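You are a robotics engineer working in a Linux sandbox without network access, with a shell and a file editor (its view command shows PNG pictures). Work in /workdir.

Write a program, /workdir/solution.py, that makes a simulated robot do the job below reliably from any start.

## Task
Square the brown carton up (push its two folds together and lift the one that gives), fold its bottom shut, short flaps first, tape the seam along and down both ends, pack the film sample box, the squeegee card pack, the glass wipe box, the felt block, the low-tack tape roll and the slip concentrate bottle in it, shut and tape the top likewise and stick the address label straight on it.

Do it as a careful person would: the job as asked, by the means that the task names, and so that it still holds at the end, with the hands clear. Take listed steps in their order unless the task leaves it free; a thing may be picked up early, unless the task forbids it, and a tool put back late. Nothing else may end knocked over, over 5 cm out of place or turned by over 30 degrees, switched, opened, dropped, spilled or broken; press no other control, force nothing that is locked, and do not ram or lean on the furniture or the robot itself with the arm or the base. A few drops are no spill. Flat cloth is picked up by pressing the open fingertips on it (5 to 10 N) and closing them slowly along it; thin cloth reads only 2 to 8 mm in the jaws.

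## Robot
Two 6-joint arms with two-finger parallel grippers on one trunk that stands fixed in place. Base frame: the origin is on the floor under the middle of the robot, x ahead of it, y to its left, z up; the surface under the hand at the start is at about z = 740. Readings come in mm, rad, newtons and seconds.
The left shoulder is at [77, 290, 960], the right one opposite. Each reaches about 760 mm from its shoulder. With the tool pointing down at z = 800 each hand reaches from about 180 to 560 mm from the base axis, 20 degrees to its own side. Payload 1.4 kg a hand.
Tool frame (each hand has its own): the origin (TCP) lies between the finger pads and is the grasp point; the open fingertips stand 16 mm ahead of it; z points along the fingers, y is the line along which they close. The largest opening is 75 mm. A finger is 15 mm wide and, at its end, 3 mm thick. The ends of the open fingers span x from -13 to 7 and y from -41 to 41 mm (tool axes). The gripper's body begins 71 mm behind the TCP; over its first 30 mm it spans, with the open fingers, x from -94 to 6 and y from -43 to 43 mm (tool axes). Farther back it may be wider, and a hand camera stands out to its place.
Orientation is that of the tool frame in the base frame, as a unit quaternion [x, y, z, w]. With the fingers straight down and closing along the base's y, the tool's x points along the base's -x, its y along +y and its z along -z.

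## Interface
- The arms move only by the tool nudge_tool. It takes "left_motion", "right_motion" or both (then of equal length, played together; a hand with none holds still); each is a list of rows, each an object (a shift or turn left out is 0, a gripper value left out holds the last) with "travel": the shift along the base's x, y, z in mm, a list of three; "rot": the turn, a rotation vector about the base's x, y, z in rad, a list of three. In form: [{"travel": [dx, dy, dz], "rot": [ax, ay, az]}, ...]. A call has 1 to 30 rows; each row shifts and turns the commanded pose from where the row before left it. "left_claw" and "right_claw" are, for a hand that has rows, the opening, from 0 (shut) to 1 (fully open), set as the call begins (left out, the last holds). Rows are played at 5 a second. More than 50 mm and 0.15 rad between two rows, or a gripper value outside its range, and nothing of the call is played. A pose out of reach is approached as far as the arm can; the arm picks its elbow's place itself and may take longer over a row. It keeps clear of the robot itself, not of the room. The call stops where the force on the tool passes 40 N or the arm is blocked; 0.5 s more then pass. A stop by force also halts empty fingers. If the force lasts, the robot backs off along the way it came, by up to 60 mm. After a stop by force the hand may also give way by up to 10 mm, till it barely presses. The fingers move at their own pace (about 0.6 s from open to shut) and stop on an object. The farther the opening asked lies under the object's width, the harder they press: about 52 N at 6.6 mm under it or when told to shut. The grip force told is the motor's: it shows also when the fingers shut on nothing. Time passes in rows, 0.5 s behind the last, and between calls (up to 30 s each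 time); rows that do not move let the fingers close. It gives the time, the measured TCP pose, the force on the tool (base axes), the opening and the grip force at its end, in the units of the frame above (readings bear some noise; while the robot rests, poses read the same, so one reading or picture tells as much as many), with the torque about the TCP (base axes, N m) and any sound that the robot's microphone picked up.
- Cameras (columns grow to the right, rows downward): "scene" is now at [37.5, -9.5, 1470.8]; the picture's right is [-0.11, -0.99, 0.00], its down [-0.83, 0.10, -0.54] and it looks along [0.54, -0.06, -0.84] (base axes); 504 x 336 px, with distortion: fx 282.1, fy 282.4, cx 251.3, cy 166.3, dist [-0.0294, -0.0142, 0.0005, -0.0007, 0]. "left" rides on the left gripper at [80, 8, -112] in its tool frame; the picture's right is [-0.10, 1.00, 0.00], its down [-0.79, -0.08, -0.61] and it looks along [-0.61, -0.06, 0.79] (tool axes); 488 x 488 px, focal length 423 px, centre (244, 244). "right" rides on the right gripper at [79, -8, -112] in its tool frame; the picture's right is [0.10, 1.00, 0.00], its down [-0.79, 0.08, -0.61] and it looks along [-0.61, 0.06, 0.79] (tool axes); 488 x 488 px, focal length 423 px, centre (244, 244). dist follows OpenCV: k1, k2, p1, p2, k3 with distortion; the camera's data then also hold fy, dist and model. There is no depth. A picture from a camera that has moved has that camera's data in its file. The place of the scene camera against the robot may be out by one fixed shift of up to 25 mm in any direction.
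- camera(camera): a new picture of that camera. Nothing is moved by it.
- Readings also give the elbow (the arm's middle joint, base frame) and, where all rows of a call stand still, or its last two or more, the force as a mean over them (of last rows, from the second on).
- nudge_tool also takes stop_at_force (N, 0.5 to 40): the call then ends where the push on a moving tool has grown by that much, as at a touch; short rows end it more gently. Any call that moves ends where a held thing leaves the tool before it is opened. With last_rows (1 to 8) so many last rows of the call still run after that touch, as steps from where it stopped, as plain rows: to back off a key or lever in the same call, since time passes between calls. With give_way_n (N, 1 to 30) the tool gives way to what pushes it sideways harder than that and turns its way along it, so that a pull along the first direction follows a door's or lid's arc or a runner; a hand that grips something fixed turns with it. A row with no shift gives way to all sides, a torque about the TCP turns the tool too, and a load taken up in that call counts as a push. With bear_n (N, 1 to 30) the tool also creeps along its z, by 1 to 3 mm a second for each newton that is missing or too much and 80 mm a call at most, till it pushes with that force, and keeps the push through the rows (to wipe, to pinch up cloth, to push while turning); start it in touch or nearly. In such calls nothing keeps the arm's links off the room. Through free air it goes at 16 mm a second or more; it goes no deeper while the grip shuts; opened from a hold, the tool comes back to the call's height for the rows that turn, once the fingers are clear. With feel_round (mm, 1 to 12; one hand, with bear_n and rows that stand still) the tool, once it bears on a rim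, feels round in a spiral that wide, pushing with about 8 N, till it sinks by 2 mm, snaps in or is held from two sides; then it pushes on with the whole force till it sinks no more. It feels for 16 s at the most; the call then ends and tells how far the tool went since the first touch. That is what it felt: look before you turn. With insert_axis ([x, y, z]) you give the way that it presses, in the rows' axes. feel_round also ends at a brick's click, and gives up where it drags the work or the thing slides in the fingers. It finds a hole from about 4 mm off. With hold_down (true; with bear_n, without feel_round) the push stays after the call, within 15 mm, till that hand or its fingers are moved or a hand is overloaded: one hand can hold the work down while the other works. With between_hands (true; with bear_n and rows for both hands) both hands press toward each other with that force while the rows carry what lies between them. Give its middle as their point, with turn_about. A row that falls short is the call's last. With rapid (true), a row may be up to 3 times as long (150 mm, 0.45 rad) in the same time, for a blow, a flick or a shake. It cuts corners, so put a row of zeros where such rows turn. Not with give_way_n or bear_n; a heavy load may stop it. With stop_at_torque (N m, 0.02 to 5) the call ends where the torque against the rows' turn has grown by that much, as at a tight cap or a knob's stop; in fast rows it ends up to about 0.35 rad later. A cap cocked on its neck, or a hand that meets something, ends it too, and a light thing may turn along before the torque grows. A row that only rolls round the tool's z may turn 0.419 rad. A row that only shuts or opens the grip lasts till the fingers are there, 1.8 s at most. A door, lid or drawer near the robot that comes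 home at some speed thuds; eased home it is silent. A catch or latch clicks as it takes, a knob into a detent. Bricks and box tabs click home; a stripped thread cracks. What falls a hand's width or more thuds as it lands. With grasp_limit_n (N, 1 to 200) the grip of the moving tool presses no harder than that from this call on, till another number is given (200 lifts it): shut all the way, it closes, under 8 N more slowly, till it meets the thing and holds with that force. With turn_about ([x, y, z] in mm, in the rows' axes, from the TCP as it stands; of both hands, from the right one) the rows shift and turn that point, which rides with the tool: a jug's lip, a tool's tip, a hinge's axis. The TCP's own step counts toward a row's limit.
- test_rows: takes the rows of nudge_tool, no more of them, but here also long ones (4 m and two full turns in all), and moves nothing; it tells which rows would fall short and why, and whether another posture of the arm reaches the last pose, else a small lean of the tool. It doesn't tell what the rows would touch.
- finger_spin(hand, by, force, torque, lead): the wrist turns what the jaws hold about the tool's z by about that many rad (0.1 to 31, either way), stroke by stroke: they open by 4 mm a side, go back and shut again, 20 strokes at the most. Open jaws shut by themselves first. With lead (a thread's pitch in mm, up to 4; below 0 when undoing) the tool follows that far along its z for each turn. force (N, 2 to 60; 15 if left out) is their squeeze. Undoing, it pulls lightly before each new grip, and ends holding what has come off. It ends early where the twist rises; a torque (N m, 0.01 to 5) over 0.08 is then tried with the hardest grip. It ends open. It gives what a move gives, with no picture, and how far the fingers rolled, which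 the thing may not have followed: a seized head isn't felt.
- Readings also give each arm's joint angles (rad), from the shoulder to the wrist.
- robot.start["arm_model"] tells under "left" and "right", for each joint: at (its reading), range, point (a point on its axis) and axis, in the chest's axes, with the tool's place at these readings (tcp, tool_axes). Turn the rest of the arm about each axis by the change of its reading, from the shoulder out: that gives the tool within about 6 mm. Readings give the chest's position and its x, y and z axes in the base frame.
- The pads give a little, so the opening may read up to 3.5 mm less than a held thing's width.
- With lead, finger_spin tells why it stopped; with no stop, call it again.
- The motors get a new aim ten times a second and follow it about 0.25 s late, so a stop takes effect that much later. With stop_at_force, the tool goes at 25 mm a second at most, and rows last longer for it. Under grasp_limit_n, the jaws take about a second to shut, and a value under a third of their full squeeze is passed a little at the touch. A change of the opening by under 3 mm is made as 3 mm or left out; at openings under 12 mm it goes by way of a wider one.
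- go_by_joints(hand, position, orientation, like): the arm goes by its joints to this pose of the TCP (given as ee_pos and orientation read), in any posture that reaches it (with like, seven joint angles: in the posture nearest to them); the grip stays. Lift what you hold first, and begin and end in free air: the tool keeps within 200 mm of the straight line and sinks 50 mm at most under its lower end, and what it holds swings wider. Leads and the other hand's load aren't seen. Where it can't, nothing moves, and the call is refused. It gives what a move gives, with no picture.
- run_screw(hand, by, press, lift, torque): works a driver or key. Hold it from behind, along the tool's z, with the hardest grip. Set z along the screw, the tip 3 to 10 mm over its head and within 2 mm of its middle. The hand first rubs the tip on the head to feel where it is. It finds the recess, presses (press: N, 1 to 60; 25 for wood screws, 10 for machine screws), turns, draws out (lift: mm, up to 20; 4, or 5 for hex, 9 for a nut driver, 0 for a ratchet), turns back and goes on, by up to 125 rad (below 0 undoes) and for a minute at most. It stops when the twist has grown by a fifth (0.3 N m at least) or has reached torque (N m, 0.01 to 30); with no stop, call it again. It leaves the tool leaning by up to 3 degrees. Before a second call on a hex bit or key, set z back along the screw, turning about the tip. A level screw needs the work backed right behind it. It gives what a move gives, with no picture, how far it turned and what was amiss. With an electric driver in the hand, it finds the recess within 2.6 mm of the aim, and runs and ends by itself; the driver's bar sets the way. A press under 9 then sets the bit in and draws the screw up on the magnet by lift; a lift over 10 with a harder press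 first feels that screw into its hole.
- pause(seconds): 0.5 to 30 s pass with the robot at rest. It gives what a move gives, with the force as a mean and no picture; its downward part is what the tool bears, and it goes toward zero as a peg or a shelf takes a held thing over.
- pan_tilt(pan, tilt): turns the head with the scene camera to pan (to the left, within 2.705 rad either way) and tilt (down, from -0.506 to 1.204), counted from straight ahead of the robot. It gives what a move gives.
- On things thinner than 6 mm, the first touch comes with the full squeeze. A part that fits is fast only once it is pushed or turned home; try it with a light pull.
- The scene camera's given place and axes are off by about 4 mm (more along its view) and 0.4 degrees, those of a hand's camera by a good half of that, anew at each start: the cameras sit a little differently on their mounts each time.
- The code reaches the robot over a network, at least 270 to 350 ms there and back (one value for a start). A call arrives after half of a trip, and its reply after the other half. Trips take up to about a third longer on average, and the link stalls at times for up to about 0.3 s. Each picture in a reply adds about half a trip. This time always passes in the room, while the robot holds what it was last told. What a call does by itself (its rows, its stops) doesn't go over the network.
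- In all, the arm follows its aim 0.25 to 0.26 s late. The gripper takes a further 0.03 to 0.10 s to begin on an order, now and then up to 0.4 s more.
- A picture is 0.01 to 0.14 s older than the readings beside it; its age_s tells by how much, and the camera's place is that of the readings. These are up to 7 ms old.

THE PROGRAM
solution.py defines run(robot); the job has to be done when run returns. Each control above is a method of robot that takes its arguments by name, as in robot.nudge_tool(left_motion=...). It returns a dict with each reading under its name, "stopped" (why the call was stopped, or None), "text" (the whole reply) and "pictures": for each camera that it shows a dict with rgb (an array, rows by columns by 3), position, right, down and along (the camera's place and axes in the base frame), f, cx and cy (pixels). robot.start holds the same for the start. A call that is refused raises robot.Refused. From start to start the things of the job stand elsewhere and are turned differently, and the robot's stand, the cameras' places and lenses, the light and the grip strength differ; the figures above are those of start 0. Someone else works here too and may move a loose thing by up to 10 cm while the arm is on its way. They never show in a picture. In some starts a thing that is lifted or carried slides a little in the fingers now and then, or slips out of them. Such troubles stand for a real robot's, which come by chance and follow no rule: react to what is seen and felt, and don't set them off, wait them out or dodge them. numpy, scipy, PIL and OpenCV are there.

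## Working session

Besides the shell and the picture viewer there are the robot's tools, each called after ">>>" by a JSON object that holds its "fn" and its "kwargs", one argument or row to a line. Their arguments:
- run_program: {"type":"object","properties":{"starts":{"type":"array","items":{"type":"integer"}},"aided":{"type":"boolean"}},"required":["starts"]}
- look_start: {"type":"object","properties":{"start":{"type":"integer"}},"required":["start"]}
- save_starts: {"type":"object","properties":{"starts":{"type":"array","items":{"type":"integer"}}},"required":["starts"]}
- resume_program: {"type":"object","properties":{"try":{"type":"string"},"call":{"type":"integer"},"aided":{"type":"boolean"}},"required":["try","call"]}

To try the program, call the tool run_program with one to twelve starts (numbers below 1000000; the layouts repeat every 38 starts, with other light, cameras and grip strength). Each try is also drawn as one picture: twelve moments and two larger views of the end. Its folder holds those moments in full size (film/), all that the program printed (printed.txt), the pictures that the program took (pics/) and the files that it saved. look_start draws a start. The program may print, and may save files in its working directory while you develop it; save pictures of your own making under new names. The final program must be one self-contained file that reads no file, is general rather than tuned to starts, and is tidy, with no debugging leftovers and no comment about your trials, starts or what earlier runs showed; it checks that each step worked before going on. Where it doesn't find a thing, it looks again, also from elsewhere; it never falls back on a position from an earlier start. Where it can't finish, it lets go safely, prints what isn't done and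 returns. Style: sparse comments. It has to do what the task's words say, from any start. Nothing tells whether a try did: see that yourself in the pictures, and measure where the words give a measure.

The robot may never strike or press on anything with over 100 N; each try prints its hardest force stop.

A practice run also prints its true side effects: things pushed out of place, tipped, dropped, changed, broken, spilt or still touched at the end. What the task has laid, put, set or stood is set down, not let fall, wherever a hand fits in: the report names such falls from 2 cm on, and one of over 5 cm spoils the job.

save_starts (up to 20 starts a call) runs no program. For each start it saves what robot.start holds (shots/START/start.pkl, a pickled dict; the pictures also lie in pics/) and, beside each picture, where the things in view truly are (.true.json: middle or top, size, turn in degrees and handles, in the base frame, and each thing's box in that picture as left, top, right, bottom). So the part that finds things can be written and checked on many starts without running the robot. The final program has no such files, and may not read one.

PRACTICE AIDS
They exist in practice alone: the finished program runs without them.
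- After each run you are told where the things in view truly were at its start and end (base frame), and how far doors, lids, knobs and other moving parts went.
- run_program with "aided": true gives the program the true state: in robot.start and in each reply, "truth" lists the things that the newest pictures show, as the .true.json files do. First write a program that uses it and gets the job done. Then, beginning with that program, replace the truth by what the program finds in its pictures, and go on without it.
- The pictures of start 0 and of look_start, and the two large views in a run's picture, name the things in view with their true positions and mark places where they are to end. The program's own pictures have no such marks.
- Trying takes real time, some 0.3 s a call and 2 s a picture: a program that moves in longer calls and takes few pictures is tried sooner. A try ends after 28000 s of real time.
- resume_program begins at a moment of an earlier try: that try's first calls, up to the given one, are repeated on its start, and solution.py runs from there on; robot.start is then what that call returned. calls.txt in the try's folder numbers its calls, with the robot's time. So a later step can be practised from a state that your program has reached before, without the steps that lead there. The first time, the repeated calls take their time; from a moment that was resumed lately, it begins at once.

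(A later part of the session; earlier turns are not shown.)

```bash
cd /workdir; cat src/job.py
```

```text
# ---------------------------------------------------------------- the job

class Job(Looking, Planning, Squaring, Folding, Taping, Turning, Packing, Labelling):
    def __init__(self, robot):
        self.bot = Bot(robot)
        self.scene_error = np.zeros(6)
        self.goods = all_goods()
        self.box = self.gun = self.gun_home = self.label = self.bounds = None
        self.taped, self.done, self.tried = set(), [], collections.Counter()

    def retire(self):
        b = self.bot
        away = {h: self.aside(h) for h in SIDES if norm(b.aim(h)[:3, 3] - self.aside(h)[:3, 3]) > 40}
        if away:
            self.together(**away)
            for h in away:
                b.rebase(h)

    def stirred(self, by=7.0):
        """Look whether the carton has been moved."""
        before = self.box.moved(self.box.pose)
        if not self.survey():
            self.take_stock()
            return True
        if abs(twist(inv(before.pose) @ self.box.pose) * (1, 1, 1, 120, 120, 120)).max() > by:
            return True
        self.box.__dict__.update(before.__dict__)
        self.mind_carton()
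        return False

    def begin(self):
        b = self.bot
        b.solids['unknown'] = [block(np.eye(4), (200, -800, 700), (900, 800, 815))]
        b.solids['poster'] = [block(np.eye(4), (600, -450, TABLE), (950, 450, 1010))]
        b.last = b.robot.pan_tilt(pan=0.0, tilt=1.0)
        b.travel(left=self.aside('left'), right=self.aside('right'), claw={'left': 75, 'right': 75})
        view = self.look('scene')
        self.bounds = table_bounds(view)
        b.solids['poster'] = spot_poster(view, self.bounds) or b.solids['poster']
        self.find_flat()
        self.calibrate()
        del b.solids['unknown']
        self.take_stock()

    def upper_end(self):
        return next((end for end in END if END[end] * self.box.pose[2, 2] > 0.7), None)

    def square_up(self):
        for _ in range(10):
            shear = deg(self.box.shear)
            if shear > 79:
                return
            if shear > 32:
                self.set_square(140)
                continue
            goal = self.flat_spot()
            if shear < 10 and norm(self.flat_change(goal) * (1, 1, 150)) > 20:
                self.slide_flat(goal)
            else:
                self.open_flat()
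        raise Trouble('the carton does not stay square')

    def set_up(self, end, spot):
        """Get the carton to stand on a spot with one end up."""
        for _ in range(8):
            if self.upper_end() == end:
                return
            if self.upper_end():
                self.lay_down()
            else:
                offsets = [vec(0, 0, 0), vec(0, 0, -0.14), vec(-20, 0, 0), vec(15, -15, -0.14)]
                self.stand_up(end, [(0.25 * norm(d * (1, 1, 150)), standing(*(spot + d + (0, 0, half)), end).pose) for d in offsets for half in (0, math.pi)])
        raise Trouble('could not stand the carton up')

    def bring(self, spot, within=20):
        for _ in range(4):
            change = spot - place_of(self.box.pose)
            change[2] = wrap(change[2], math.pi)
            if norm(change * (1, 1, 200)) < within:
                return
            self.move_box(shifted(turned(self.box.pose, EZ, change[2]), (*change[:2], 0)))

    def shut(self, end):
        """Fold the short flaps, then the long ones, so far that they stay in that order."""
        box = self.box
        for _ in range(14):
            self.inspect()
            self.ck('shut ' + end) #DEV
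            angle = {wall: deg(box.flaps[wall, end]) for wall in RIM}
            braced = self.taped or max(angle[wall] for wall in SHORT) > 35
            self.bring(self.tape_spot, 35 if braced else 90)
            near, far = sorted(SHORT, key=lambda w: -box.crease(w, end)[1, 3])
            first, second = sorted(LONG, key=lambda w: box.crease(w, end)[0, 3])
            if min(angle[first], angle[second]) > 35:
                return
            if angle[first] < 35 and angle[far] < 35:
                self.fold_short(far, end, 2)
            elif angle[first] < 35 and angle[far] < 72:
                self.break_crease(far, end, 30 if end == 'top' else 36, 22, 15)
            elif angle[first] < 35 and angle[near] < 35:
                self.fold_short(near, end, 5)
            else:
                self.fold_long(end, near, first, second)
        raise Trouble('the %s flaps do not stay folded' % end)

    def seal(self, end):
        self.shut(end)
        self.bring(self.tape_spot, 25)
        self.take_gun()
        self.ck('gun ' + end) #DEV
        self.tape(end)
        self.inspect()
        if min(self.box.flaps[wall, end] for wall in LONG) < rad(72):
            raise Trouble('the tape does not hold the %s shut' % end)
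        self.box.flaps.update({(wall, end): math.pi / 2 for wall in RIM})
        self.taped.add(end)
        self.mind_carton()

    def steps(self):
        yield 'look round', self.begin
        yield 'plan the work', self.choose_spots
        yield 'make room', self.clear_table
        yield 'square the carton up', self.square_up
        yield 'stand it bottom up', lambda: self.set_up('bottom', self.tape_spot)
        yield 'fold and tape the bottom', lambda: self.seal('bottom')
        yield 'turn it over', lambda: self.set_up('top', self.pack_spot)
        for good in self.goods:
            yield good.name, lambda good=good: self.pack(good)
        yield 'move it to be taped', lambda: self.bring(self.tape_spot)
        yield 'fold and tape the top', lambda: self.seal('top')
        yield 'put the tape gun back', self.return_gun
        yield 'address label', self.put_label
        yield 'clear the hands', self.retire

    def hands_off(self):
        """Stop pushing, set down whatever is held and back off a little."""
        b = self.bot
        b.move(press={h: np.zeros(3) for h in SIDES}, least=3)
        for h, arm in b.arm.items():
            arm.contact = TIP
            if arm.taken:
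                T, opening = arm.taken
                with contextlib.suppress(Trouble):
                    b.travel(**{h: shifted(T, 40 * EZ)}, speed=160)
                with contextlib.suppress(Trouble):
                    b.move(**{h: [shifted(T, 40 * EZ), T]}, speed=50)
                arm.release()
                b.move(claw={h: opening}, rest=2, grasp_limit_n=200)
            T = b.aim(h)
            ways = [shifted(T, up * EZ - back * T[:3, 2]) for up, back in ((45, 25), (60, 0), (15, 50), (0, 0))]
            b.move(**{h: max(ways, key=lambda U: b.merit(h, [blend(T, U, 0.5), U]))}, speed=70)

    def recover(self):
        self.hands_off()
        self.take_stock() if self.done else self.retire()

    def work(self, until=None):
        """Do the steps in turn, each in several attempts if need be; gives the names of those not done."""
        for name, step in self.steps():
            for attempt in range(6 * (name not in self.done)):
                try:
                    if attempt:
                        self.recover()
                    step()
                except (Trouble, self.bot.robot.Refused) as why:
                    print('%s: %s' % (name, why))
                    self.troubled(name, why, attempt) #DEV
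                else:
                    self.done.append(name)
                    self.tried.clear()
                    self.ck(name) #DEV
                    break
            if name not in self.done:
                self.hands_off()
                break
            if name == until: break #DEV
        return [name for name, _ in self.steps() if name not in self.done]
```

```bash
cd /workdir; cat src/bot.py
```

```text
# ---------------------------------------------------------------- motion

class Trouble(Exception):
    pass


TIP = vec(0, 0, 16)
STIFFNESS = vec(80, 80, 80, 10, 10, 10)
LAG = np.radians([0.25, 0.6, 0.55, 0.35, 0.5, 0.4])
PLAY = np.radians([0.16, 0.04, 0.02, 0.04, 0.04, 0.05])
FLEX = np.radians([0.0, -0.05, -0.03, -0.66, -0.95, -0.1])
# An arm's errors: joint zeros, extra flex of four joints, the shift and turn of its foot, and those of its camera.
SKEW_USUAL = np.r_[np.radians([0, 0.3, -0.15]), np.zeros(9), -1.7, 0, rad(-0.88), np.zeros(7)]
SKEW_SPREAD = np.r_[np.radians([0.4, 0.4, 0.35, 2.6, 1.3, 2.4, 0.015, 0.04, 0.15, 0.2]),
                    8, 2.5, 2, np.radians([0.2, 0.35, 0.25]), 1.6, 1.3, 4.5, np.radians([0.15, 0.1, 0.15])]


def small(x):
    return pose(x[:3], Rotation.from_rotvec(x[3:6]).as_matrix())


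def twist(T):
    return np.r_[T[:3, 3], rotvec(T)]


def joint_axes(side, q):
    s = SIGN[side]
    shoulder, elbow, wrist, palm, T = arm_points(side, q)
    t = vec(s * math.sin(q[0]), math.cos(q[0]), 0)
    axes = np.array([-s * EZ, t, t, t, s * unit(np.cross(palm - wrist, t)), -s * T[:3, 2]])
    return np.array([vec(60, s * 300, 960), shoulder, elbow, wrist, palm, palm]), axes, T


def torques(side, q, point, force):
    """Joint torques (N m) made by a force at a point."""
    origins, axes, _ = joint_axes(side, q)
    return (np.cross(point - origins, force) * axes).sum(1) / 1000


def own_weight(side, q):
    shoulder, elbow, wrist, palm, T = arm_points(side, q)
    origins, axes, _ = joint_axes(side, q)
    total = np.zeros(6)
    for count, mass, point in ((2, 1.2, (shoulder + elbow) / 2), (3, 1.0, (elbow + wrist) / 2), (4, 0.45, wrist),
                               (5, 0.4, palm), (6, 0.7, apply(T, (-38, 0, -95)))):
        total[:count] += (np.cross(point - origins, -9.81e-3 * mass * EZ) * axes).sum(1)[:count]
    return total


class Arm:
    """One arm: what it was told, and how its true pose differs from its readings."""

    def __init__(self, side, reading):
        self.side = side
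        self.skew = SKEW_USUAL
        self.sent = reading
        self.way = np.zeros(6)
        self.trim = np.zeros(6)
        self.load = (0.0, np.zeros(3))
        self.press, self.contact = np.zeros(3), TIP
        self.opening, self.holds, self.taken = 75.0, np.zeros((0, 4)), None
        self.aim = self.true(reading)

    def grasp(self, weight, centre, holds, opening):
        """Note a thing as held, with the pose and opening at which it can be set down again."""
        self.load, self.holds, self.taken = (weight, centre), holds, (self.aim, opening)

    def release(self):
        self.load, self.holds, self.taken = (0.0, np.zeros(3)), np.zeros((0, 4)), None

    def balls(self, Q, opening=None, skip=()):
        hand = hand_balls(self.side, self.opening if opening is None else opening, 'fingers' not in skip)
        return arm_balls(self.side, Q, hand if 'load' in skip else np.r_[hand, self.holds])

    def carried(self, q):
        """Joint torques from the thing in the hand and from the push that is asked for."""
        weight, centre = self.load
        if not weight and not self.press.any():
            return np.zeros(6)
        T = arm_points(self.side, q)[4]
        return torques(self.side, q, apply(T, centre), -weight * EZ) + torques(self.side, q, apply(T, self.contact), -self.press)

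    def bent(self, q, skew, way):
        flex = FLEX + np.r_[0, skew[6:10], 0]
        return skew[:6] - flex * (own_weight(self.side, q) + self.carried(q)) - PLAY * way

    def mount(self, skew):
        foot = pose((60, SIGN[self.side] * 300, 960))
        return foot @ small(skew[10:16]) @ inv(foot)

    def true(self, reading, skew=None, way=None):
        skew, way = self.skew if skew is None else skew, self.way if way is None else way
        q = solve_arm(self.side, reading)[0]
        bent = arm_points(self.side, q + self.bent(q, skew, way))[4]
        return self.mount(skew) @ bent @ inv(arm_points(self.side, q)[4]) @ reading

    def joints(self, T):
        """Motor angles that bring the tool truly to T, and their distance from the limits."""
        q, margin = solve_arm(self.side, inv(self.mount(self.skew)) @ T)
        reach = min(q[2] - FORE_BEND - 0.15, margin if q[2] <= FORE_BEND + 1e-6 else 9)
        q = q - self.bent(q, self.skew, self.way)
        return q, float(min((q - LOW).min(), (HIGH - q).min(), reach))

    def reached(self, q):
        return self.true(arm_points(self.side, q)[4])

    def order(self, T, press):
        """The pose to command next, with friction and load allowed for."""
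        step = self.joints(T)[0] - self.joints(self.aim)[0]
        self.way = np.clip(self.way + step / rad(0.15), -1, 1)
        self.trim = self.trim * np.exp(-abs(step) / 0.12)
        self.aim, self.press = T, press
        q = self.joints(T)[0]
        q = q + LAG * self.way + self.trim - np.clip(self.carried(q) / STIFFNESS, -0.43, 0.43)
        self.sent = arm_points(self.side, np.clip(q, LOW + 0.012, HIGH - 0.012))[4]
        return self.sent


class Bot:
    """Both arms, moved in true base coordinates."""

    def __init__(self, robot):
        self.robot = robot
        self.last = robot.start
        self.arm = {h: Arm(h, self.reading(h)) for h in SIDES}
        self.solids, self.shroud = {}, []
        self.heard = ''

    def reading(self, h):
        return pose(self.last[h + '_ee_pos'], Rotation.from_quat(self.last[h + '_orientation']).as_matrix())

    def at(self, h):
        return self.arm[h].true(self.reading(h))

    def aim(self, h):
        return self.arm[h].aim

    def width(self, h):
        return self.last[h + '_width']

    def error(self, h):
        return self.at(h)[:3, 3] - self.aim(h)[:3, 3]

    def push(self, h):
        """The outer force on the tool, from how far the joints stand off their aims."""
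        arm = self.arm[h]
        q = solve_arm(h, self.reading(h))[0]
        off = (q - solve_arm(h, arm.sent)[0] + LAG * arm.way) * STIFFNESS - arm.carried(q)
        point = apply(self.at(h), arm.contact)
        J = np.column_stack([torques(h, q, point, e) for e in np.eye(3)])
        noise = LAG * STIFFNESS
        return np.linalg.lstsq(J / noise[:, None], off / noise, rcond=None)[0] - arm.press

    def move(self, left=None, right=None, speed=180.0, spin=0.6, claw=None, rest=0, press=None, least=1, **options):
        """Play lists of poses, both hands in step; returns why it stopped early, or None."""
        paths = {h: [p] if isinstance(p, np.ndarray) else list(p) for h, p in zip(SIDES, (left, right)) if p is not None}
        for h in [*(claw or {}), *(press or {})]:
            paths.setdefault(h, [self.aim(h)])
        tracks = {h: [self.aim(h)] for h in paths}
        for k in range(max(len(p) for p in paths.values())):
            ends = {h: (tracks[h][-1], p[min(k, len(p) - 1)]) for h, p in paths.items()}
            n = max(max(norm(b[:3, 3] - a[:3, 3]) / speed, norm(rotvec(b @ inv(a))) / spin) for a, b in ends.values())
            n = max(1, math.ceil(5 * n - 1e-6), least)
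            for h, (a, b) in ends.items():
                tracks[h] += [blend(a, b, (i + 1) / n) for i in range(n)]
        for h, t in tracks.items():
            t += [t[-1]] * rest
            worst = min((self.arm[h].joints(T) for T in t), key=lambda a: a[1])
            if worst[1] < -0.01: print('  !! margin', h, round(worst[1], 2), [round(float(a), 2) for a in worst[0]]) #DEV
        count = len(next(iter(tracks.values()))) - 1
        chunk = math.ceil(count / math.ceil(count / 26))
        rise = np.minimum(np.arange(count + 1) / (count - rest), 1)[:, None]
        for h in tracks:
            now = self.arm[h].press
            tracks[h] = list(zip(tracks[h], now + rise * (np.asarray((press or {}).get(h, now)) - now)))
        for i in range(0, count, chunk):
            stop = self.play({h: t[i:i + chunk + 1] for h, t in tracks.items()}, claw or {}, options)
            if stop:
                return stop
        return None

    def play(self, tracks, claw, options):
        orders = {h: [self.arm[h].sent] + [self.arm[h].order(*step) for step in t[1:]] for h, t in tracks.items()}
        while len(next(iter(orders.values()))) > 1:
            fine = {h: o[:1] for h, o in orders.items()}
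            for k in range(len(next(iter(orders.values()))) - 1):
                n = max(max(norm(o[k + 1][:3, 3] - o[k][:3, 3]) / 49.5, norm(rotvec(o[k + 1] @ inv(o[k]))) / 0.149) for o in orders.values())
                n = max(1, math.ceil(n))
                for h, o in orders.items():
                    fine[h] += [blend(o[k], o[k + 1], (i + 1) / n) for i in range(n)]
            call = {h + '_motion': [{'travel': (B[:3, 3] - A[:3, 3]).tolist(), 'rot': rotvec(B @ inv(A)).tolist()}
                                    for A, B in zip(o[:30], o[1:31])] for h, o in fine.items()}
            call.update({h + '_claw': float(np.clip(w / 75.0, 0, 1)) for h, w in claw.items()})
            try:
                self.last = self.robot.nudge_tool(**call, **options)
            except self.robot.Refused as why:
                self.pause(0.5)
                self.last = {**self.last, 'stopped': 'refused: %s' % why}
            for h, w in claw.items():
                self.arm[h].opening = max(w, min(self.width(h), self.arm[h].opening))
            self.heard += ' '.join(re.findall(r'heard: ([^\n]*)', self.last['text']))
            self.log(tracks) #DEV
            stop = self.last['stopped'] or ('out of reach' if 'out of reach' in self.last['text'] else None)
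            if not stop and any(norm(self.push(h)) > 18 + norm(self.last[h + '_contact_force']) for h in SIDES):
                stop = 'the push gave way'
            if not stop:
                orders = {h: o[30:] for h, o in fine.items()}
            elif 'left the tool' in stop:
                lost = [h for h in tracks if self.arm[h].taken and OTHER[h] + ' hand' not in stop]
                if lost:
                    self.arm[lost[0]].release()
                    for h in tracks:
                        self.resync(h)
                    raise Trouble('a thing slipped out of the %s hand' % lost[0])
                row = int(re.search(r'row (\d+)', stop)[1])
                orders = {h: [self.reading(h)] + o[min(row, len(o) - 1):] for h, o in fine.items()}
            else:
                for h in SIDES if re.search('blocked|gave way', stop) else tracks:
                    self.resync(h)
                return stop
        return None

    def pause(self, seconds):
        self.last = self.robot.pause(seconds=seconds)

    def resync(self, h):
        arm = self.arm[h]
        arm.sent, arm.way, arm.trim, arm.press = self.reading(h), np.zeros(6), np.zeros(6), np.zeros(3)
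        arm.aim = self.at(h)

    def rebase(self, h):
        """In free air: if the hand is not where it was sent, take its orders to have been those that led to where it is."""
        arm = self.arm[h]
        if norm(self.error(h)) > 6:
            print('   rebase', h, self.error(h)) #DEV
            arm.aim, arm.trim = self.at(h), np.zeros(6)
            arm.order(arm.aim, np.zeros(3))

    def settle(self, *hands, within=1.5, tries=3):
        """In free air: trim the orders till the hands are where they were sent."""
        for _ in range(tries):
            off = [h for h in hands if norm(self.error(h)) > within]
            if not off:
                break
            for h in off:
                arm = self.arm[h]
                arm.trim = np.clip(arm.trim + 0.8 * (arm.joints(arm.aim)[0] - solve_arm(h, self.reading(h))[0]), -0.15, 0.15)
            self.move(**{h: self.aim(h) for h in off})

    def posture(self, h, T=None):
        return solve_arm(h, self.aim(h) if T is None else T)[0]

    def gaps(self, h, Q, skip=(), other=None, opening=None, instead=None):
        """Least distance of an arm from the room and from the other arm, for each posture."""
        mine = centres, radii = self.arm[h].balls(Q, opening, skip)
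        solids = [s for name, group in {**self.solids, **(instead or {})}.items() if name not in skip for s in group]
        gap = (distances(centres, solids) - radii).min(1)
        gap = np.minimum(gap, (distances(centres[:, 2:], BODY) - radii[2:]).min(1) - 5)
        gap = np.minimum(gap, ball_gaps((centres[:, :2], radii[:2]), (centres[:, 9:], radii[9:])))
        if 'table' not in skip:
            gap = np.minimum(gap, (centres[..., 2] - radii).min(1) - TABLE)
        if 'arm' not in skip:
            gap = np.minimum(gap, ball_gaps(mine, self.arm[OTHER[h]].balls(self.posture(OTHER[h]) if other is None else other)) - 5)
        return gap

    def merit(self, h, poses, enough=25.0, **how):
        """How well an arm can take these poses, in mm of clearance; negative where it cannot."""
        solved = [self.arm[h].joints(T) for T in poses]
        slack = min(m for _, m in solved) - 0.03
        if slack < 0:
            return 100 * slack - 100
        return min(float(self.gaps(h, np.array([self.posture(h, T) for T in poses]), **how).min()), 200 * slack, enough)

    def travel(self, left=None, right=None, claw=None, clear=28.0, speed=240.0):
        """Go to poses through free air, round whatever is known to stand in the way."""
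        goals = {h: T for h, T in zip(SIDES, (left, right)) if T is not None}
        claw = claw or {}
        ends = {h: (self.posture(h), self.posture(h, T)) for h, T in goals.items()}

        def test(h, other=None):
            opening = max(self.arm[h].opening, claw.get(h, 0))

            def room(Q):
                centres, radii = self.arm[h].balls(Q, opening)
                return np.array([self.gaps(h, Q, other=other, opening=opening), (distances(centres, self.shroud) - radii).min(1) + 15])
            (a, b), need = ends[h], room(np.array(ends[h])).T[..., None] - 1
            limit = min(0.12, *[(np.minimum(q - LOW, HIGH - q)).min() - 1e-3 for q in ends[h]])

            def free(Q):
                least = np.minimum(*[k + 0.2 * np.linalg.norm((Q - q) * REACH, axis=1) for k, q in zip(need, (a, b))])
                inside = (np.minimum(Q - LOW, HIGH - Q).min(1) > limit) & (Q[:, 2] > min(0.5, a[2], b[2]) - 1e-3)
                return inside & (room(Q) > np.minimum(clear, least)).all(0)
            return free
        for order in [list(goals), list(goals)[::-1]][:len(goals)]:
            ways, other = {}, None
            for h in order:
                blocked = self.gaps(h, ends[h][1], skip=[*self.solids, 'table'], other=other)[0] < -3
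                ways[h] = None if blocked else find_way(*ends[h], test(h, other))
                other = ends[h][1]
            if all(ways.values()):
                break
        else:
            raise Trouble('no free way for the %s arm' % ' and '.join(goals))
        paths = {h: self.rows_along(h, ways[h], goals[h], speed) for h in order}
        moves = [{h: path} for h, path in paths.items()]
        if len(paths) == 2:
            n = max(map(len, paths.values()))
            both = {h: p + p[-1:] * (n - len(p)) for h, p in paths.items()}
            gaps = ball_gaps(*[self.arm[h].balls(np.array([self.posture(h, T) for T in p])) for h, p in both.items()])
            if gaps.min() > min(50.0, gaps[0] - 1, gaps[-1] - 1):
                moves = [both]
        for move in moves:
            stop = self.move(**move, claw={h: w for h, w in claw.items() if h in move}, speed=245, spin=0.745)
            if stop:
                raise Trouble('an arm was stopped on its way: ' + stop)

    def rows_along(self, h, way, goal, speed):
        """Poses a row apart along a joint-space path, easing off at its corners."""
        poses = []
        for a, b in zip(way, way[1:]):
            Ts = [arm_points(h, q)[4] for q in np.linspace(a, b, 9)]
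            n = 8 * max(max(norm(B[:3, 3] - A[:3, 3]), 300 * norm(rotvec(B @ inv(A)))) for A, B in zip(Ts, Ts[1:])) / (0.17 * speed)
            steps = np.linspace(0, 1, math.ceil(n + 1e-6) + 1)[1:]
            poses += [arm_points(h, a + (b - a) * t)[4] for t in steps]
        return poses[:-1] + [goal]
```

```bash
cd /workdir; cat src/tape.py; cat tools/lg
```

```text
# ---------------------------------------------------------------- taping

ROLL, ROLLER, ROLLER_RADIUS = vec(38, 9, 0), vec(142, -50, -1), 12.0
GUN_LEVEL = TABLE + 29
GUN_SOLIDS = [((-16, -45, -29), (92, 63, 29)), ((-153, -30, -15), (-16, -8, 15)), ((85, -63, -29), (154, -15, 25))]
GUN_BALLS = np.array([(38 + 30 * math.cos(a), 9 + 30 * math.sin(a), 0, 30) for a in np.arange(6) * math.pi / 3]
                     + [(x, -19, 0, 17) for x in (-140, -110, -80, -50, -25)]
                     + [(x, y, z, 15) for x, y in ((140, -48), (112, -42), (85, -40)) for z in (-14, 12)])
FIRST_GRIP = pose((-68, -19, -6), facing(-EZ, -EX))
WORK_GRIP = pose((-50, -19, -6), facing(-EZ, EX))
END_ROLL, TAIL, LEAN_IN, LEAN_OUT = LENGTH / 2 + BOARD + ROLLER_RADIUS, 58.0, -20.0, 44.0


def gun_at(S, s, z, lean):
    """The gun with its roller's axis at (s, z) over the seam S and its handle leant forward by lean."""
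    x, y = vec(-math.sin(lean), 0, -math.cos(lean)), vec(-math.cos(lean), 0, math.sin(lean))
    return S @ pointed((s, 0, z), np.column_stack([x, y, np.cross(x, y)]), ROLLER)


def gun_balls(grip):
    return np.c_[apply(inv(grip), GUN_BALLS[:, :3]), GUN_BALLS[:, 3]]


def gun_solids(G):
    return [block(G, *corners) for corners in GUN_SOLIDS]


class Taping:
    def gun_lies(self, G):
        self.gun, self.bot.solids['gun'] = G, gun_solids(G)

    def find_gun(self):
        before = place_of(self.gun)
        x = self.confirm('right', lambda x: gun_shape(level(*x, GUN_LEVEL)), gun_colours, before, (6, 6, 0.05))
        if x is not None:
            self.gun_lies(level(*x, GUN_LEVEL))
        return x is not None and norm((x - before) * (1, 1, 100)) < 20

    def gun_merit(self, G, grip):
        return self.bot.merit('right', [G @ grip, shifted(G @ grip, 60 * EZ)], skip=['arm', 'gun', 'table'], opening=60)

    def grip_gun(self, grip):
        """Take the gun by its handle; False if it was not where it should be."""
        b, arm = self.bot, self.bot.arm['right']
        self.alone('right', shifted(self.gun @ grip, 60 * EZ), claw={'right': 60})
        b.settle('right')
        if not self.find_gun():
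            return False
        b.move(right=shifted(self.gun @ grip, 30 * EZ), speed=80)
        b.move(right=self.gun @ grip, speed=80)
        b.settle('right', within=2, tries=1)
        b.move(claw={'right': 0}, rest=3)
        self.note('gun gripped w%.1f' % b.width('right')) #DEV
        if abs(b.width('right') - 21.5) > 3 or norm(b.error('right')) > 10:
            b.move(claw={'right': 60}, rest=2)
            b.move(right=shifted(self.gun @ grip, 60 * EZ))
            return False
        arm.grasp(4.3, apply(inv(grip), (20, 0, 0)), gun_balls(grip), 60)
        self.gun_home = self.gun if self.gun_home is None else self.gun_home
        del b.solids['gun']
        b.move(right=shifted(self.gun @ grip, 45 * EZ), speed=60)
        return True

    def lay_gun(self, G, grip):
        b, arm = self.bot, self.bot.arm['right']
        b.travel(right=shifted(G @ grip, 45 * EZ), speed=160)
        b.move(right=shifted(G @ grip, 22 * EZ), speed=80)
        b.settle('right', within=2.5, tries=1)
        b.move(right=G @ grip, speed=40)
        arm.release()
        b.move(right=G @ grip, rest=1)
        b.move(claw={'right': 60}, rest=2)
        b.move(right=shifted(G @ grip, 60 * EZ), speed=120)
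        self.gun_lies(G)

    def gun_spots(self):
        """Places near the gun's own from which it can be taken the other way round."""
        others = [s for name, group in self.bot.solids.items() if name != 'gun' for s in group]
        for turn, dx, dy in itertools.product(range(35, 96, 10), (-80, -50, -20, 10), (-90, -60, -30, 0, 30)):
            G = shifted(turned(self.gun_home, EZ, rad(turn), apply(self.gun_home, ROLL)), (dx, dy, 0))
            points = beads(gun_solids(G), 25)[:, :3]
            room = min(distances(points, others).min() - 25, self.on_table(points) + 15, self.off_work(gun_solids(G)), 20)
            if room > -5:
                yield min(room, self.gun_merit(G, FIRST_GRIP), self.gun_merit(G, WORK_GRIP)) - 0.03 * (turn + norm((dx + 50, dy + 30))), turn, dx, dy, G

    def take_gun(self):
        """Get the gun into the hand ready for taping, turning it on the table first if need be."""
        for _ in range(8):
            if self.gun_merit(self.gun, WORK_GRIP) > 0:
                if self.grip_gun(WORK_GRIP):
                    return
            elif self.grip_gun(FIRST_GRIP):
                self.lay_gun(self.choose(self.gun_spots(), 'turn the tape gun', -8)[-1], FIRST_GRIP)
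        raise Trouble('could not take the tape gun')

    def return_gun(self):
        for _ in range(5):
            if abs(twist(inv(self.gun_home) @ self.gun) * (1, 1, 1, 150, 150, 150)).max() < 15:
                return
            grip = max((FIRST_GRIP, WORK_GRIP), key=lambda g: min(self.gun_merit(G, g) for G in (self.gun, self.gun_home)))
            if self.grip_gun(grip):
                self.lay_gun(self.gun_home, grip)
                self.find_gun()
        raise Trouble('could not put the tape gun back')

    def seam(self, end):
        """Frame on the shut flaps: x along the seam from right to left, z up."""
        B = self.box.pose
        x = unit(B[:3, 0] * (1, 1, 0))
        x = x * np.sign(x @ (-0.4, 1, 0))
        return pose(apply(B, (0, 0, END[end] * (RIM['front'] + BOARD))), np.column_stack([x, np.cross(EZ, x), EZ]))

    def tape_path(self, S):
        marks = ((-165, -40, LEAN_IN), (-END_ROLL, -TAIL, LEAN_IN), (-END_ROLL, 0, LEAN_IN), (0, 12, 0),
                 (105, 12, LEAN_OUT - 12), (END_ROLL, -TAIL, LEAN_OUT), (END_ROLL + 30, -TAIL, LEAN_OUT - 20))
        return [gun_at(S, s, z, rad(lean)) @ WORK_GRIP for s, z, lean in marks]

    def seam_hold(self, S, z):
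        return S @ pointed((55, 0, z), leaning(math.pi, rad(40), math.pi))

    def side_hold(self, S):
        """Where the left hand can bear on the carton while the gun goes down the far end."""
        b = self.bot
        gun = b.arm['right'].balls(np.array([b.posture('right', T) for T in self.tape_path(S)[4:]]), 22)
        for s, heading, lean, roll in itertools.product((-60, 0, 60), (90, 120, 150), (35, 55), (180, 120)):
            T = S @ pointed((s, -50, 0), leaning(rad(heading), rad(lean), rad(roll)))
            poses = [shifted(T, 12 * EZ), shifted(T, 45 * EZ)]
            score = b.merit('left', poses, skip=['arm', 'carton'], opening=0)
            if score > 0:
                score = min(score, ball_gaps(gun, b.arm['left'].balls(b.posture('left', T), 0)).min() - 10)
            yield score - 0.02 * (abs(s) + lean), s, heading, lean, roll, T

    def roll_to(self, S, s, z, lean, force, speed=35.0):
        """Run the roller to a place, bearing on the carton with a force given in the seam's axes."""
        b = self.bot
        goal, push = gun_at(S, s, z, rad(lean)) @ WORK_GRIP, S[:3, :3] @ force
        b.move(right=goal, press={'right': push}, speed=speed, spin=0.35, least=3)
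        miss = self.roller(S) - (s, 0, z)
        free = np.asarray(force) == 0
        if abs(miss[free]).max() > 3:
            b.move(right=shifted(goal, -S[:3, :3] @ np.clip(miss * free, -10, 10)), speed=30)
        self.rep(S, (s, z)) #DEV

    def roller(self, S):
        return apply(inv(S) @ self.bot.at('right') @ inv(WORK_GRIP), ROLLER)

    def tape(self, end):
        b, box = self.bot, self.box
        S = self.seam(end)
        b.arm['right'].contact = apply(inv(WORK_GRIP), ROLLER)
        b.travel(right=self.tape_path(S)[0], left=self.seam_hold(S, 80), claw={'left': 64}, speed=180)
        b.settle('left')
        b.move(left=self.seam_hold(S, 38), speed=60)
        b.move(left=self.seam_hold(S, 20), press={'left': -10 * EZ}, speed=30)
        b.move(left=self.seam_hold(S, 0), press={'left': -16 * EZ}, claw={'left': 26}, speed=18)
        for wall in RIM:
            box.flaps[wall, end] = rad(90)
        self.survey()
        self.ck('held') #DEV
        S = self.seam(end)
        b.move(right=gun_at(S, -END_ROLL - 14, -TAIL, rad(LEAN_IN)) @ WORK_GRIP, speed=60)
        b.settle('right')
        self.roll_to(S, -END_ROLL, -TAIL, LEAN_IN, (0, 0, 0), speed=20)
        self.roll_to(S, -END_ROLL, -TAIL, LEAN_IN, (5.5, 0, 0))
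        self.roll_to(S, -END_ROLL, -25, LEAN_IN, (5.5, 0, 0))
        self.roll_to(S, -END_ROLL, -9, LEAN_IN, (4.5, 0, 0), speed=15)
        self.roll_to(S, -END_ROLL, -9, LEAN_IN, (0, 0, 0))
        b.move(right=[gun_at(S, s, z, rad(LEAN_IN)) @ WORK_GRIP for s, z in ((-END_ROLL - 3, 8), (-119, 17))], speed=30)
        self.roll_to(S, -106, 14, LEAN_IN, (0, 0, 0), speed=20)
        self.roll_to(S, -106, 12, LEAN_IN, (0, 0, -6))
        self.roll_to(S, -50, 12, -8, (0, 0, -7))
        self.roll_to(S, 8, 12, 0, (0, 0, -9))
        b.move(press={'left': np.zeros(3)}, least=3)
        b.move(left=shifted(b.aim('left'), S[:3, :3] @ (30, 0, 50)), speed=80)
        b.travel(left=self.aside('left'), claw={'left': 0})
        self.roll_to(S, 60, 12, 18, (0, 0, -7))
        self.roll_to(S, 104, 12, LEAN_OUT - 12, (0, 0, -5.5), speed=25)
        self.survey()
        *_, hold = self.choose(self.side_hold(S), 'hold the carton')
        b.travel(left=shifted(hold, 45 * EZ))
        b.move(left=hold, speed=50)
        b.move(press={'left': -15 * EZ}, least=4)
        self.ck('side') #DEV
        self.roll_to(S, 104, 12, LEAN_OUT - 12, (0, 0, 0))
        b.move(right=[gun_at(S, s, z, rad(LEAN_OUT)) @ WORK_GRIP for s, z in ((121, 15), (END_ROLL + 4, 6))], speed=30)
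        self.roll_to(S, END_ROLL + 2, -10, LEAN_OUT, (0, 0, 0), speed=20)
        self.roll_to(S, END_ROLL, -10, LEAN_OUT, (-4.5, 0, 0))
        self.roll_to(S, END_ROLL, -TAIL, LEAN_OUT, (-5.5, 0, 0), speed=25)
        self.ck('down') #DEV
        self.cut(S)

    def cut(self, S):
        b = self.bot
        b.heard = ''
        for lean in (36, 29, 22, 15):
            self.roll_to(S, END_ROLL + 0.4 * (LEAN_OUT - lean), -TAIL, lean, (-3, 0, 0))
            if 'snap' in b.heard:
                break
        self.roll_to(S, END_ROLL + 25, -TAIL, lean, (0, 0, 0))
        b.move(press={'left': np.zeros(3)}, least=3)
        b.move(left=shifted(b.aim('left'), 50 * EZ), right=gun_at(S, END_ROLL + 40, -TAIL + 30, rad(lean)) @ WORK_GRIP, speed=60)
        b.arm['right'].contact = TIP
        b.travel(left=self.aside('left'))
        self.lay_gun(self.gun, WORK_GRIP)
#!/bin/bash
# lg RUN[_start] [from] [to]: compact log
d=$(ls -d /workdir/runs/$(printf %03d ${1%%_*})_start$( [[ $1 == *_* ]] && echo ${1##*_} )* | head -1)
awk -v a="${2:-.}" -v b="${3:-NEVER}" '$0~a{p=1} p{print} p&&$0~b{exit}' $d/log.txt | sed -E 's/ +/ /g; s/ cpu [0-9]+//; s/ [lr] e-?[0-2],-?[0-2],-?[0-2] F-?[0-4],-?[0-4],-?[0-4]//g; s/ \| err \[ ?-?[0-2] -?[0-2] -?[0-3]\] r\[ ?-?[01] -?[01] -?[01]\] sh-?[0-2]//' | uniq | cut -c1-${W:-170}
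```

```bash
cd /workdir; cat runs/069_start38/log.txt | grep -n -i -E "^>>|stop|heard|ck |CK" | cut -c1-200 | head -50; echo; grep -n "held" runs/069_start38/log.txt | head -3
```

```text
5:   stock v29 glass 1.77 [370 211] err [ 0. -2.] 0
6:   stock v29 low-t 1.74 [481 291] err [-0. -3.] 0
7:   stock v29 squee 1.74 [498  92] err [ 2. -1.] -1
8:   stock v29 film  1.83 [674 205] err [ 0. -2.] -0
9:   stock v29 felt  1.49 [650 -36] err [ 1. -0.] -1
10:   stock v29 slip  1.61 [401  86] err [ 3. -1.] 0
11:CK look round 102s call +54 cpu 13
13:   choose pack the carton here [24.7]
16:CK plan the work 102s call +54 cpu 18
21:   clearing squeegee card pack [498.4  92.4]
22:   choose put the squeegee card pack down [18.7]
29:   clearing felt block [650.5 -35.7]
30:   choose reach the felt block [13.5, 'left']
32:   >> [198.5] stopped in row 5 (left hand): the force on the tool passed its limit at 40 N (the readings are from after the stop); the commanded pose is now the measured one
35:   stock v36 glass 1.79 [381 346] err [ 0. -3.] 1
36:   stock v36 low-t 1.74 [481 291] err [ 0. -4.] 0
37:   stock v36 squee 1.76 [492 183] err [ 1. -2.] -0
38:   stock v36 film  1.83 [674 205] err [ 0. -2.] -0
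39:   stock v36 felt  1.57 [655 -37] err [ 6. -2.] -8
40:   stock v36 slip  1.66 [505 366] err [ 1. -3.] 0
41:   clearing felt block [654.8 -37.4]
42:   choose reach the felt block [9.7, 'right']
45:   clearing felt block [484.9  97.6]
46:   choose put the felt block down [1.6]
49:CK make room 254s call +137 cpu 26
65:   >> [302.3] stopped in row 7 (right hand): the held thing left the tool; the commanded pose is now the measured one
73:CK square the carton up 319s call +169 cpu 31
82:CK stand it bottom up 344s call +179 cpu 34
84:CK shut bottom 351s call +181 cpu 35
92:CK shut bottom 378s call +194 cpu 37
99:CK shut bottom 418s call +207 cpu 39
107:CK shut bottom 449s call +221 cpu 42
125:CK shut bottom 528s call +255 cpu 48
131:CK gun bottom 568s call +279 cpu 49
133:CK held 584s call +288 cpu 50
136:   >> [593.8] heard: rip
138:   >> [596.7] heard: rip
142:   >> [604.5] heard: rip
144:   >> [609.6] heard: rip
147:   >> [615.6] heard: snap
152:CK side 642s call +316 cpu 51
157:CK down 657s call +324 cpu 52
177:CK trouble 703s call +350 cpu 63
180:   stock v66 glass 0.88 MISSING 
181:   stock v66 low-t 1.57 [482 292] err [ 1. -2.] 0
182:   stock v66 squee 0.00 MISSING 
183:   stock v66 film  1.82 [674 205] err [ 0. -2.] -0
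184:   stock v66 felt  0.73 MISSING 
185:   stock v66 slip  1.60 [505 366] err [ 1. -3.] 0
187:CK shut bottom 719s call +356 cpu 65

65:   >> [302.3] stopped in row 7 (right hand): the held thing left the tool; the commanded pose is now the measured one
133:CK held 584s call +288 cpu 50
```

```bash
cd /workdir; cat src/plan.py; cat src/pack.py
```

```text
# ---------------------------------------------------------------- laying out the work

def standing(x, y, yaw, end):
    """The square carton on the table with one end up; with the top up its bottom is shut."""
    box = Carton(level(x, y, yaw) @ pose(R=rot(EY, math.pi * (end == 'bottom'))), math.pi / 2)
    box.flaps.update({(wall, 'bottom'): math.pi / 2 * (end == 'top') for wall in RIM})
    return box.settled()


def lazy_best(rough, exact):
    """The best of (bound, item) options by a costly score that never exceeds the bound."""
    best = (-1e3, None)
    for bound, item in sorted(rough, key=lambda o: -o[0])[:60]:
        if bound > best[0]:
            best = max(best, (exact(bound, item), item), key=lambda o: o[0])
    return best


class Planning:
    @contextlib.contextmanager
    def supposing(self, box, without=(), gun=False):
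        """Plan as if the carton stood elsewhere and the named things were gone, or the gun in the hand."""
        b, arm = self.bot, self.bot.arm['right']
        kept = self.box, b.solids, arm.holds
        self.box, arm.holds = box, gun_balls(WORK_GRIP) if gun else arm.holds
        b.solids = {**{name: group for name, group in b.solids.items() if name not in without}, 'carton': box.solids()}
        try:
            yield
        finally:
            self.box, b.solids, arm.holds = kept

    def on_table(self, points):
        return min((points[:, :2] - np.maximum(self.bounds[0], (200, -900))).min(), (self.bounds[1] - points[:, :2]).min()) - 10

    def standing_room(self, box, overhang):
        points = beads(box.solids(), 50)[:, :3]
        fixed = [solid for name in ('poster', 'feeder') for solid in self.bot.solids.get(name, [])]
        return min(distances(points, fixed).min() - 25, self.on_table(points) + overhang, 25)

    def choose_spots(self):
        """Choose where the carton is to stand for folding and taping, and where for packing."""
        b, loose = self.bot, ['gun'] + [good.name for good in self.goods]

        def taping(spot, thorough):
            scores = []
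            for end in END:
                with self.supposing(standing(*spot, end), loose, gun=True):
                    S = self.seam(end)
                    scores += [b.merit('right', self.tape_path(S), skip=['arm', 'carton'], opening=22), self.standing_room(self.box, 40)]
                    if thorough:
                        scores += [max(o[0] for o in self.side_hold(S)) + 8, b.merit('left', [self.seam_hold(S, 80)], skip=['arm', 'carton'])]
            return min(*scores, 18) - 0.07 * norm((spot - (425, -85, rad(138))) * (1, 1, 250))
        spots = [vec(x, y, rad(a)) for x in range(405, 526, 20) for y in range(-145, 0, 20) for a in (126, 132, 138, 144)]
        self.tape_spot, = self.choose([lazy_best([(taping(spot, False), spot) for spot in spots], lambda _, spot: taping(spot, True))], 'tape the carton here', -10)

        def packing():
            for bearing in np.radians(range(-44, -14, 3)):
                spot = vec(60 + 413 * math.cos(bearing), 300 + 413 * math.sin(bearing), bearing + math.pi)
                yield self.standing_room(standing(*spot, 'top'), 75) - 0.3 * abs(deg(bearing) + 39), spot
        self.pack_spot, = self.choose(packing(), 'pack the carton here', -15)
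        self.flat_goal = self.flat_spot(loose[1:])
        print('   spots', self.flat_goal * (1, 1, 57.3), self.tape_spot * (1, 1, 57.3), self.pack_spot * (1, 1, 57.3)) #DEV

    def work_zone(self):
        """Balls that fill the room which the carton and the hands have yet to sweep."""
        boxes, stations, balls = [standing(*self.pack_spot, 'top')], [self.tape_spot], []
        if self.box.shear < rad(70):
            here, F = place_of(self.box.pose), self.ground(lying(*self.flat_goal).pose)
            boxes += [lying(*(here + t * self.flat_change(self.flat_goal))) for t in np.linspace(0, 1, 5)] + [lying_on(F, a) for a in (90, 140)]
            stations.append(F[:3, 3])
            for h, T in (('left', prop(8, 25)), ('left', prop(8, 40)), ('left', shifted(prop(8, 40), (-35, 0, 12))), ('right', raiser(16, 2))):
                hand = hand_balls(h, 0)
                balls.append(np.c_[apply(F @ T, hand[:, :3]), hand[:, 3]])
        if 'top' not in self.done and self.upper_end() != 'top':
            boxes += [standing(*(self.tape_spot + t * (self.pack_spot - self.tape_spot)), 'top') for t in (0.3, 0.6)]
            balls.append([(*spot[:2], TABLE + 50, 160) for spot in np.linspace(stations[0], stations[-1], 4)])
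        return np.concatenate(balls + [beads(box.solids(), 30) for box in boxes])

    def off_work(self, solids):
        return (distances(self.zone[:, :3], solids) - self.zone[:, 3]).min() - 12

    def clear_table(self):
        """Move those goods aside that lie in the carton's way, or that the left hand could not get at later."""
        given_up = collections.Counter()
        for _ in range(20):
            self.zone, amiss = self.work_zone(), []
            for good in self.goods:
                others = [other.name for other in self.goods if other is not good]
                with self.supposing(standing(*self.pack_spot, 'top'), others):
                    remote = self.any_grip(good)[0] < -6
                if given_up[good.name] < 3 and (remote or self.off_work([good.solid()]) < 0):
                    amiss.append((min(self.any_grip(good)[0], 0) + 0.02 * good.pose[1, 3] - 100 * given_up[good.name], good))
            if not amiss:
                return
            good = max(amiss, key=lambda o: o[0])[1]
            print('   clearing', good.name, good.pose[:2, 3]) #DEV
            try:
                self.shift_good(good)
            except Trouble as why:
                print('   clearing failed:', why) #DEV
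                self.recover()
                given_up[good.name] += 1


# ---------------------------------------------------------------- packing

class Good:
    """A thing to pack. Its pose is the middle of its underside, x along its long side."""

    def __init__(self, name, size, hue, printed, slot, grip):
        self.name, self.size, self.hue, self.printed = name, vec(*size), hue, printed
        self.slot, self.grip = vec(*slot), grip
        self.is_round = size[0] == size[1]
        self.pose = None

    def solid(self, P=None):
        half = self.size / 2
        return block(self.pose if P is None else P, (-half[0], -half[1], 0), (half[0], half[1], self.size[2]))

    def shape(self, P):
        radius, height = self.size[0] / 2, self.size[2]
        if not self.is_round:
            return [cuboid(*self.solid(P))]
        return [drum(P, radius, 0, height)] if height < 2 * radius else [drum(P, radius, 0, 50), drum(P, 10.5, 50, height)]


def all_goods():
    """In packing order. The slot is on the carton's floor; the grip is lean, place along and height of the fingertips."""
    return [Good('glass wipe box', (70, 48, 28), (180, 16, 0.25), True, (70, 23, 0), (35, -8, 8)),
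            Good('low-tack tape roll', (52, 52, 19), (50, 7, 0.35), False, (72, -31, 0), (35, -5, 7)),
            Good('squeegee card pack', (88, 54, 18), (22, 6, 0.4), True, (-18, 20, 0), (8, 30, 6)),
            Good('film sample box', (140, 36, 36), (219, 12, 0.33), True, (-30, -29, 0), (0, 34, 21)),
            Good('felt block', (70, 36, 24), (33, 5, 0.25), False, (-2, -28, 36), (0, 4, 8)),
            Good('slip concentrate bottle', (34, 34, 71), (95, 20, 0.25), True, (0, 19, 18), (0, 0, 24))]


def grip_on(lean, along, height):
    return pointed((along, 0, height), leaning(0, rad(lean), math.pi))


class Packing:
    def place_good(self, good, P):
        good.pose = P
        self.bot.solids[good.name] = [good.solid()]

    def find_good(self, good, h):
        """Look at a good from close by; True if it lies about where it was thought to."""
        before = place_of(good.pose)
        x = self.confirm(h, lambda x: good.shape(level(*x)), lambda view: good_colours(view, good, good.pose[:3, 3]),
                         before, (8, 8, 1e-3 if good.is_round else 0.1))
        if x is not None:
            self.place_good(good, level(*x))
        return x is not None and norm((x - before) * (1, 1, 60)) < 15

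    def grips(self, h, good, kinds):
        """Ways to take a good from the table: score, its frame for that grip, and the grip."""
        b = self.bot
        outward = heading_of(good.pose[:3, 3] - (60, SIGN[h] * 300, 0)) - heading_of(good.pose[:3, 0])
        for turn in outward + np.radians([0, 25, -25, 50, -50, 80, -80]) if good.is_round else (0, math.pi):
            P = good.pose @ pose(R=rot(EZ, turn))
            for kind in kinds:
                T, wide = P @ grip_on(*kind), min(good.size[1] + 22, 75)
                score = b.merit(h, [T, self.hover(T), shifted(T, 40 * EZ)], 14, skip=['arm', 'table', good.name], opening=wide)
                yield score - 0.1 * kind[0] - 0.05 * abs(kind[1]) - abs(wrap(turn - outward)), h, P, kind

    def hover(self, T):
        return shifted(T, 8 * EZ - 62 * T[:3, 2])

    def take(self, good, h, P, kind):
        """Grasp and lift a good; False if it has been moved meanwhile or is not in the fingers."""
        b, arm = self.bot, self.bot.arm[h]
        grip = grip_on(*kind)
        self.alone(h, self.hover(P @ grip), claw={h: min(good.size[1] + 22, 75)})
        b.settle(h, within=2)
        before = good.pose
        if not self.find_good(good, h):
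            return False
        P = good.pose @ inv(before) @ P
        b.move(**{h: shifted(P @ grip, (good.size[2] + 8 - kind[2]) * EZ)}, speed=80)
        b.settle(h, within=2, tries=2)
        b.move(**{h: P @ grip}, speed=50)
        b.settle(h, within=2.5, tries=1)
        b.move(claw={h: 0}, rest=4, grasp_limit_n=25)
        self.note('gripped w%.1f' % b.width(h)) #DEV
        if abs(b.width(h) - good.size[1] + 1.5) > 5:
            b.move(claw={h: 75}, rest=2, grasp_limit_n=200)
            b.move(**{h: self.hover(P @ grip)})
            return False
        del b.solids[good.name]
        arm.grasp(0.6, np.zeros(3), beads([good.solid(inv(grip))], 18), min(good.size[1] + 22, 75))
        b.move(**{h: shifted(P @ grip, 40 * EZ)}, speed=90)
        return True

    def let_go(self, h, good, P):
        self.bot.arm[h].release()
        self.bot.move(claw={h: good.size[1] + 8}, rest=2, grasp_limit_n=200)
        self.place_good(good, P)

    def free_spots(self, good):
        """Places on the table, out of the carton's way, where the left hand can take a good for packing."""
        others = [s for name, group in self.bot.solids.items() if name != good.name for s in group]
        for reach, bearing, turn in itertools.product(range(300, 500, 30), range(-15, 50, 8), (0, 30, -30)):
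            spot = vec(60, 300, TABLE) + reach * rot(EZ, rad(bearing)) @ EX
            P = pose(spot, rot(EZ, rad(bearing + turn)))
            points = beads([good.solid(P)], 18)[:, :3]
            room = min(distances(points, others).min() - 35, self.on_table(points), self.off_work([good.solid(P)]) - 8, 25)
            if room > 0:
                yield room - 0.05 * abs(turn), P

    def any_grip(self, good):
        length, _, height = good.size
        kinds = itertools.product((0, 20, 32, 42), [0] if length < 80 else [0, -0.25 * length], [max(7, height / 3)])
        return max(self.grips('left', good, list(kinds)), key=lambda o: o[0])

    def lane(self, good):
        """Places on the table along which a good can slide to where the left hand reaches down."""
        start = good.pose[:3, 3]
        grid = start + 20.0 * np.stack(np.meshgrid(np.arange(-20, 6), np.arange(-15, 30), [0], indexing='ij'), -1)[:, :, 0]
        body = beads([good.solid()], 30)[:, :3] - start
        others = [s for name, group in self.bot.solids.items() if name != good.name for s in group]
        room = distances(grid[:, :, None] + body, others).min(-1) - 18
        reach = [np.linalg.norm(grid[..., :2] - (60, SIGN[h] * 300), axis=-1) for h in SIDES]
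        toll = 1 + np.clip(20 - room, 0, 40) ** 2 / 60 + 30 * (np.minimum(*reach) > 725)
        value = np.where((reach[0] < 465) & (room > 20) & (grid[..., 0] > 340), 0.0, 1e4)
        steps = np.hypot(*np.mgrid[-1:2, -1:2])
        for _ in range(70):
            value = np.minimum(value, ndimage.grey_erosion(value, structure=-steps, mode='nearest') + toll)
        cell, cells = np.array((20, 15)), []
        value = np.pad(value, 1, constant_values=1e5)
        while value[cell[0] + 1, cell[1] + 1] > 0 and len(cells) < 40:
            cell = cell + np.unravel_index(np.argmin(value[cell[0]:cell[0] + 3, cell[1]:cell[1] + 3] + steps), (3, 3)) - 1
            cells.append(grid[tuple(cell)])
        return np.array(cells)

    def drag(self, good):
        """Draw a good that is hard to reach nearer, with a fingertip on its top."""
        b = self.bot
        lane = self.lane(good)
        if not len(lane):
            raise Trouble('found no way to take the ' + good.name)

        def top():
            onward = unit(lane[min(2, len(lane) - 1)] - good.pose[:3, 3])
            return good.pose[:3, 3] + (good.size[2] + 3) * EZ - onward * (19 if good.is_round else 0.2 * good.size[1])

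        def options():
            for h, lean, roll, veer in itertools.product(SIDES, (35, 48, 60), (180, 120, -120), (0, 20, -20)):
                def touch(spot):
                    return pointed(spot, leaning(heading_of(spot - (60, SIGN[h] * 300, 0)) + rad(veer), rad(lean), rad(roll)))
                if b.merit(h, [touch(top()), shifted(touch(top()), 35 * EZ)], skip=['arm', good.name], opening=0) > 2:
                    path = (touch(top() + spot - good.pose[:3, 3]) for spot in lane)
                    path = list(itertools.takewhile(lambda T: b.merit(h, [T], skip=['arm', good.name], opening=0) > 0, path))
                    yield len(path) + 4 * (h == 'left') - 0.01 * (lean + abs(veer)) if path else -1, h, touch(top()), path
        h, T, path = self.choose(options(), 'reach the ' + good.name)
        self.alone(h, shifted(T, 35 * EZ), claw={h: 0})
        before = good.pose[:3, 3]
        if not self.find_good(good, h):
            return
        off = good.pose[:3, 3] - before
        b.move(**{h: shifted(T, off + 12 * EZ)}, speed=60)
        b.settle(h)
        b.move(**{h: shifted(T, off)}, speed=30)
        b.move(press={h: -4.5 * EZ}, least=3)
        b.move(**{h: [shifted(U, off) for U in path]}, speed=50)
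        b.move(press={h: np.zeros(3)}, least=2)
        b.move(**{h: shifted(b.aim(h), 35 * EZ)}, speed=80)
        self.place_good(good, shifted(good.pose, path[-1][:3, 3] - T[:3, 3]))
        self.find_good(good, h)

    def shift_good(self, good):
        """Set a good down on a free spot, lying well for packing."""
        b = self.bot
        score, _, P, kind = self.any_grip(good)
        if score < -6:
            return self.drag(good)
        grip = grip_on(*kind)

        def spots():
            for room, Q in sorted(self.free_spots(good), key=lambda o: -o[0])[:40]:
                poses = [Q @ grip, self.hover(Q @ grip), Q @ grip_on(*good.grip), self.hover(Q @ grip_on(*good.grip))]
                yield min(room, b.merit('left', poses, skip=['arm', 'table', good.name], opening=75)), Q
        Q, = self.choose(spots(), 'put the %s down' % good.name)
        if self.take(good, 'left', P, kind):
            b.travel(left=shifted(Q @ grip, 40 * EZ))
            b.move(left=shifted(Q @ grip, 12 * EZ), speed=80)
            b.settle('left', within=2, tries=1)
            b.move(left=Q @ grip, speed=30)
            self.let_go('left', good, Q)
            b.move(left=self.hover(Q @ grip), speed=100)

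    def floor(self):
        """Frame on the carton's floor, x along it and away from the left shoulder."""
        B = self.box.pose
        x = B[:3, 0] * np.sign(B[:3, 0] @ (B[:3, 3] - (60, 300, 0)))
        return pose(apply(B, (0, 0, -RIM['left'])), np.column_stack([x, np.cross(EZ, x), EZ]))

    def way_in(self, good, K):
        """Tool poses from above the flaps down to the good's slot, each with the most room."""
        b = self.bot
        lean, along, height = good.grip
        spot = good.slot + (along, 0, height)
        cant = rot(EX, math.asin(np.sign(spot[1]) * max(0, abs(spot[1]) + good.size[1] / 2 - 42) / 80))
        path = [K @ pointed(spot + 3 * EZ, cant @ leaning(0, rad(lean), math.pi))]
        while apply(path[0], b.arm['left'].holds[:, :3])[:, 2].min() < TABLE + 205:
            def options():
                for dx, dy, tilt in itertools.product((0, -4, 4, -9, 9), (0, -0.25 * spot[1] * (len(path) > 2)), (0, -3, 3, 7)):
                    if len(path) > 1 or not tilt:
                        T = K @ pointed(spot + (dx, dy, 22), cant @ leaning(0, rad(lean + tilt), math.pi))
                        score = b.merit('left', [T], 18, skip=['arm', *[g.name for g in self.goods]], opening=good.size[1] + 8)
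                        yield score - 0.05 * (abs(dx) + abs(tilt)), vec(dx, dy, 22), tilt, T
            score, step, tilt, T = max(options(), key=lambda o: o[0])
            spot, lean = spot + step, lean + tilt
            path.insert(0, T)
        return path

    def pack(self, good):
        b = self.bot
        for _ in range(8):
            self.bring(self.pack_spot, 40)
            score, h, P, kind = max(self.grips('left', good, [good.grip]), key=lambda o: o[0])
            if score < -3:
                self.shift_good(good)
            elif self.take(good, h, P, kind):
                break
        else:
            raise Trouble('could not take the ' + good.name)
        self.survey()
        K = self.floor()
        path = self.way_in(good, K)
        b.travel(left=path[0])
        self.shot('carried', 'left') #DEV
        if self.stirred():
            raise Trouble('the carton has been moved')
        b.move(left=path[1:3], speed=60)
        b.settle('left', within=2)
        b.move(left=path[3:-2], speed=45)
        b.settle('left', within=2.5, tries=1)
        b.move(left=path[-2:], speed=30)
        self.note('in') #DEV
        self.let_go('left', good, K @ pose(good.slot))
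        b.move(left=path[-2::-1], speed=80)
        self.survey()
```

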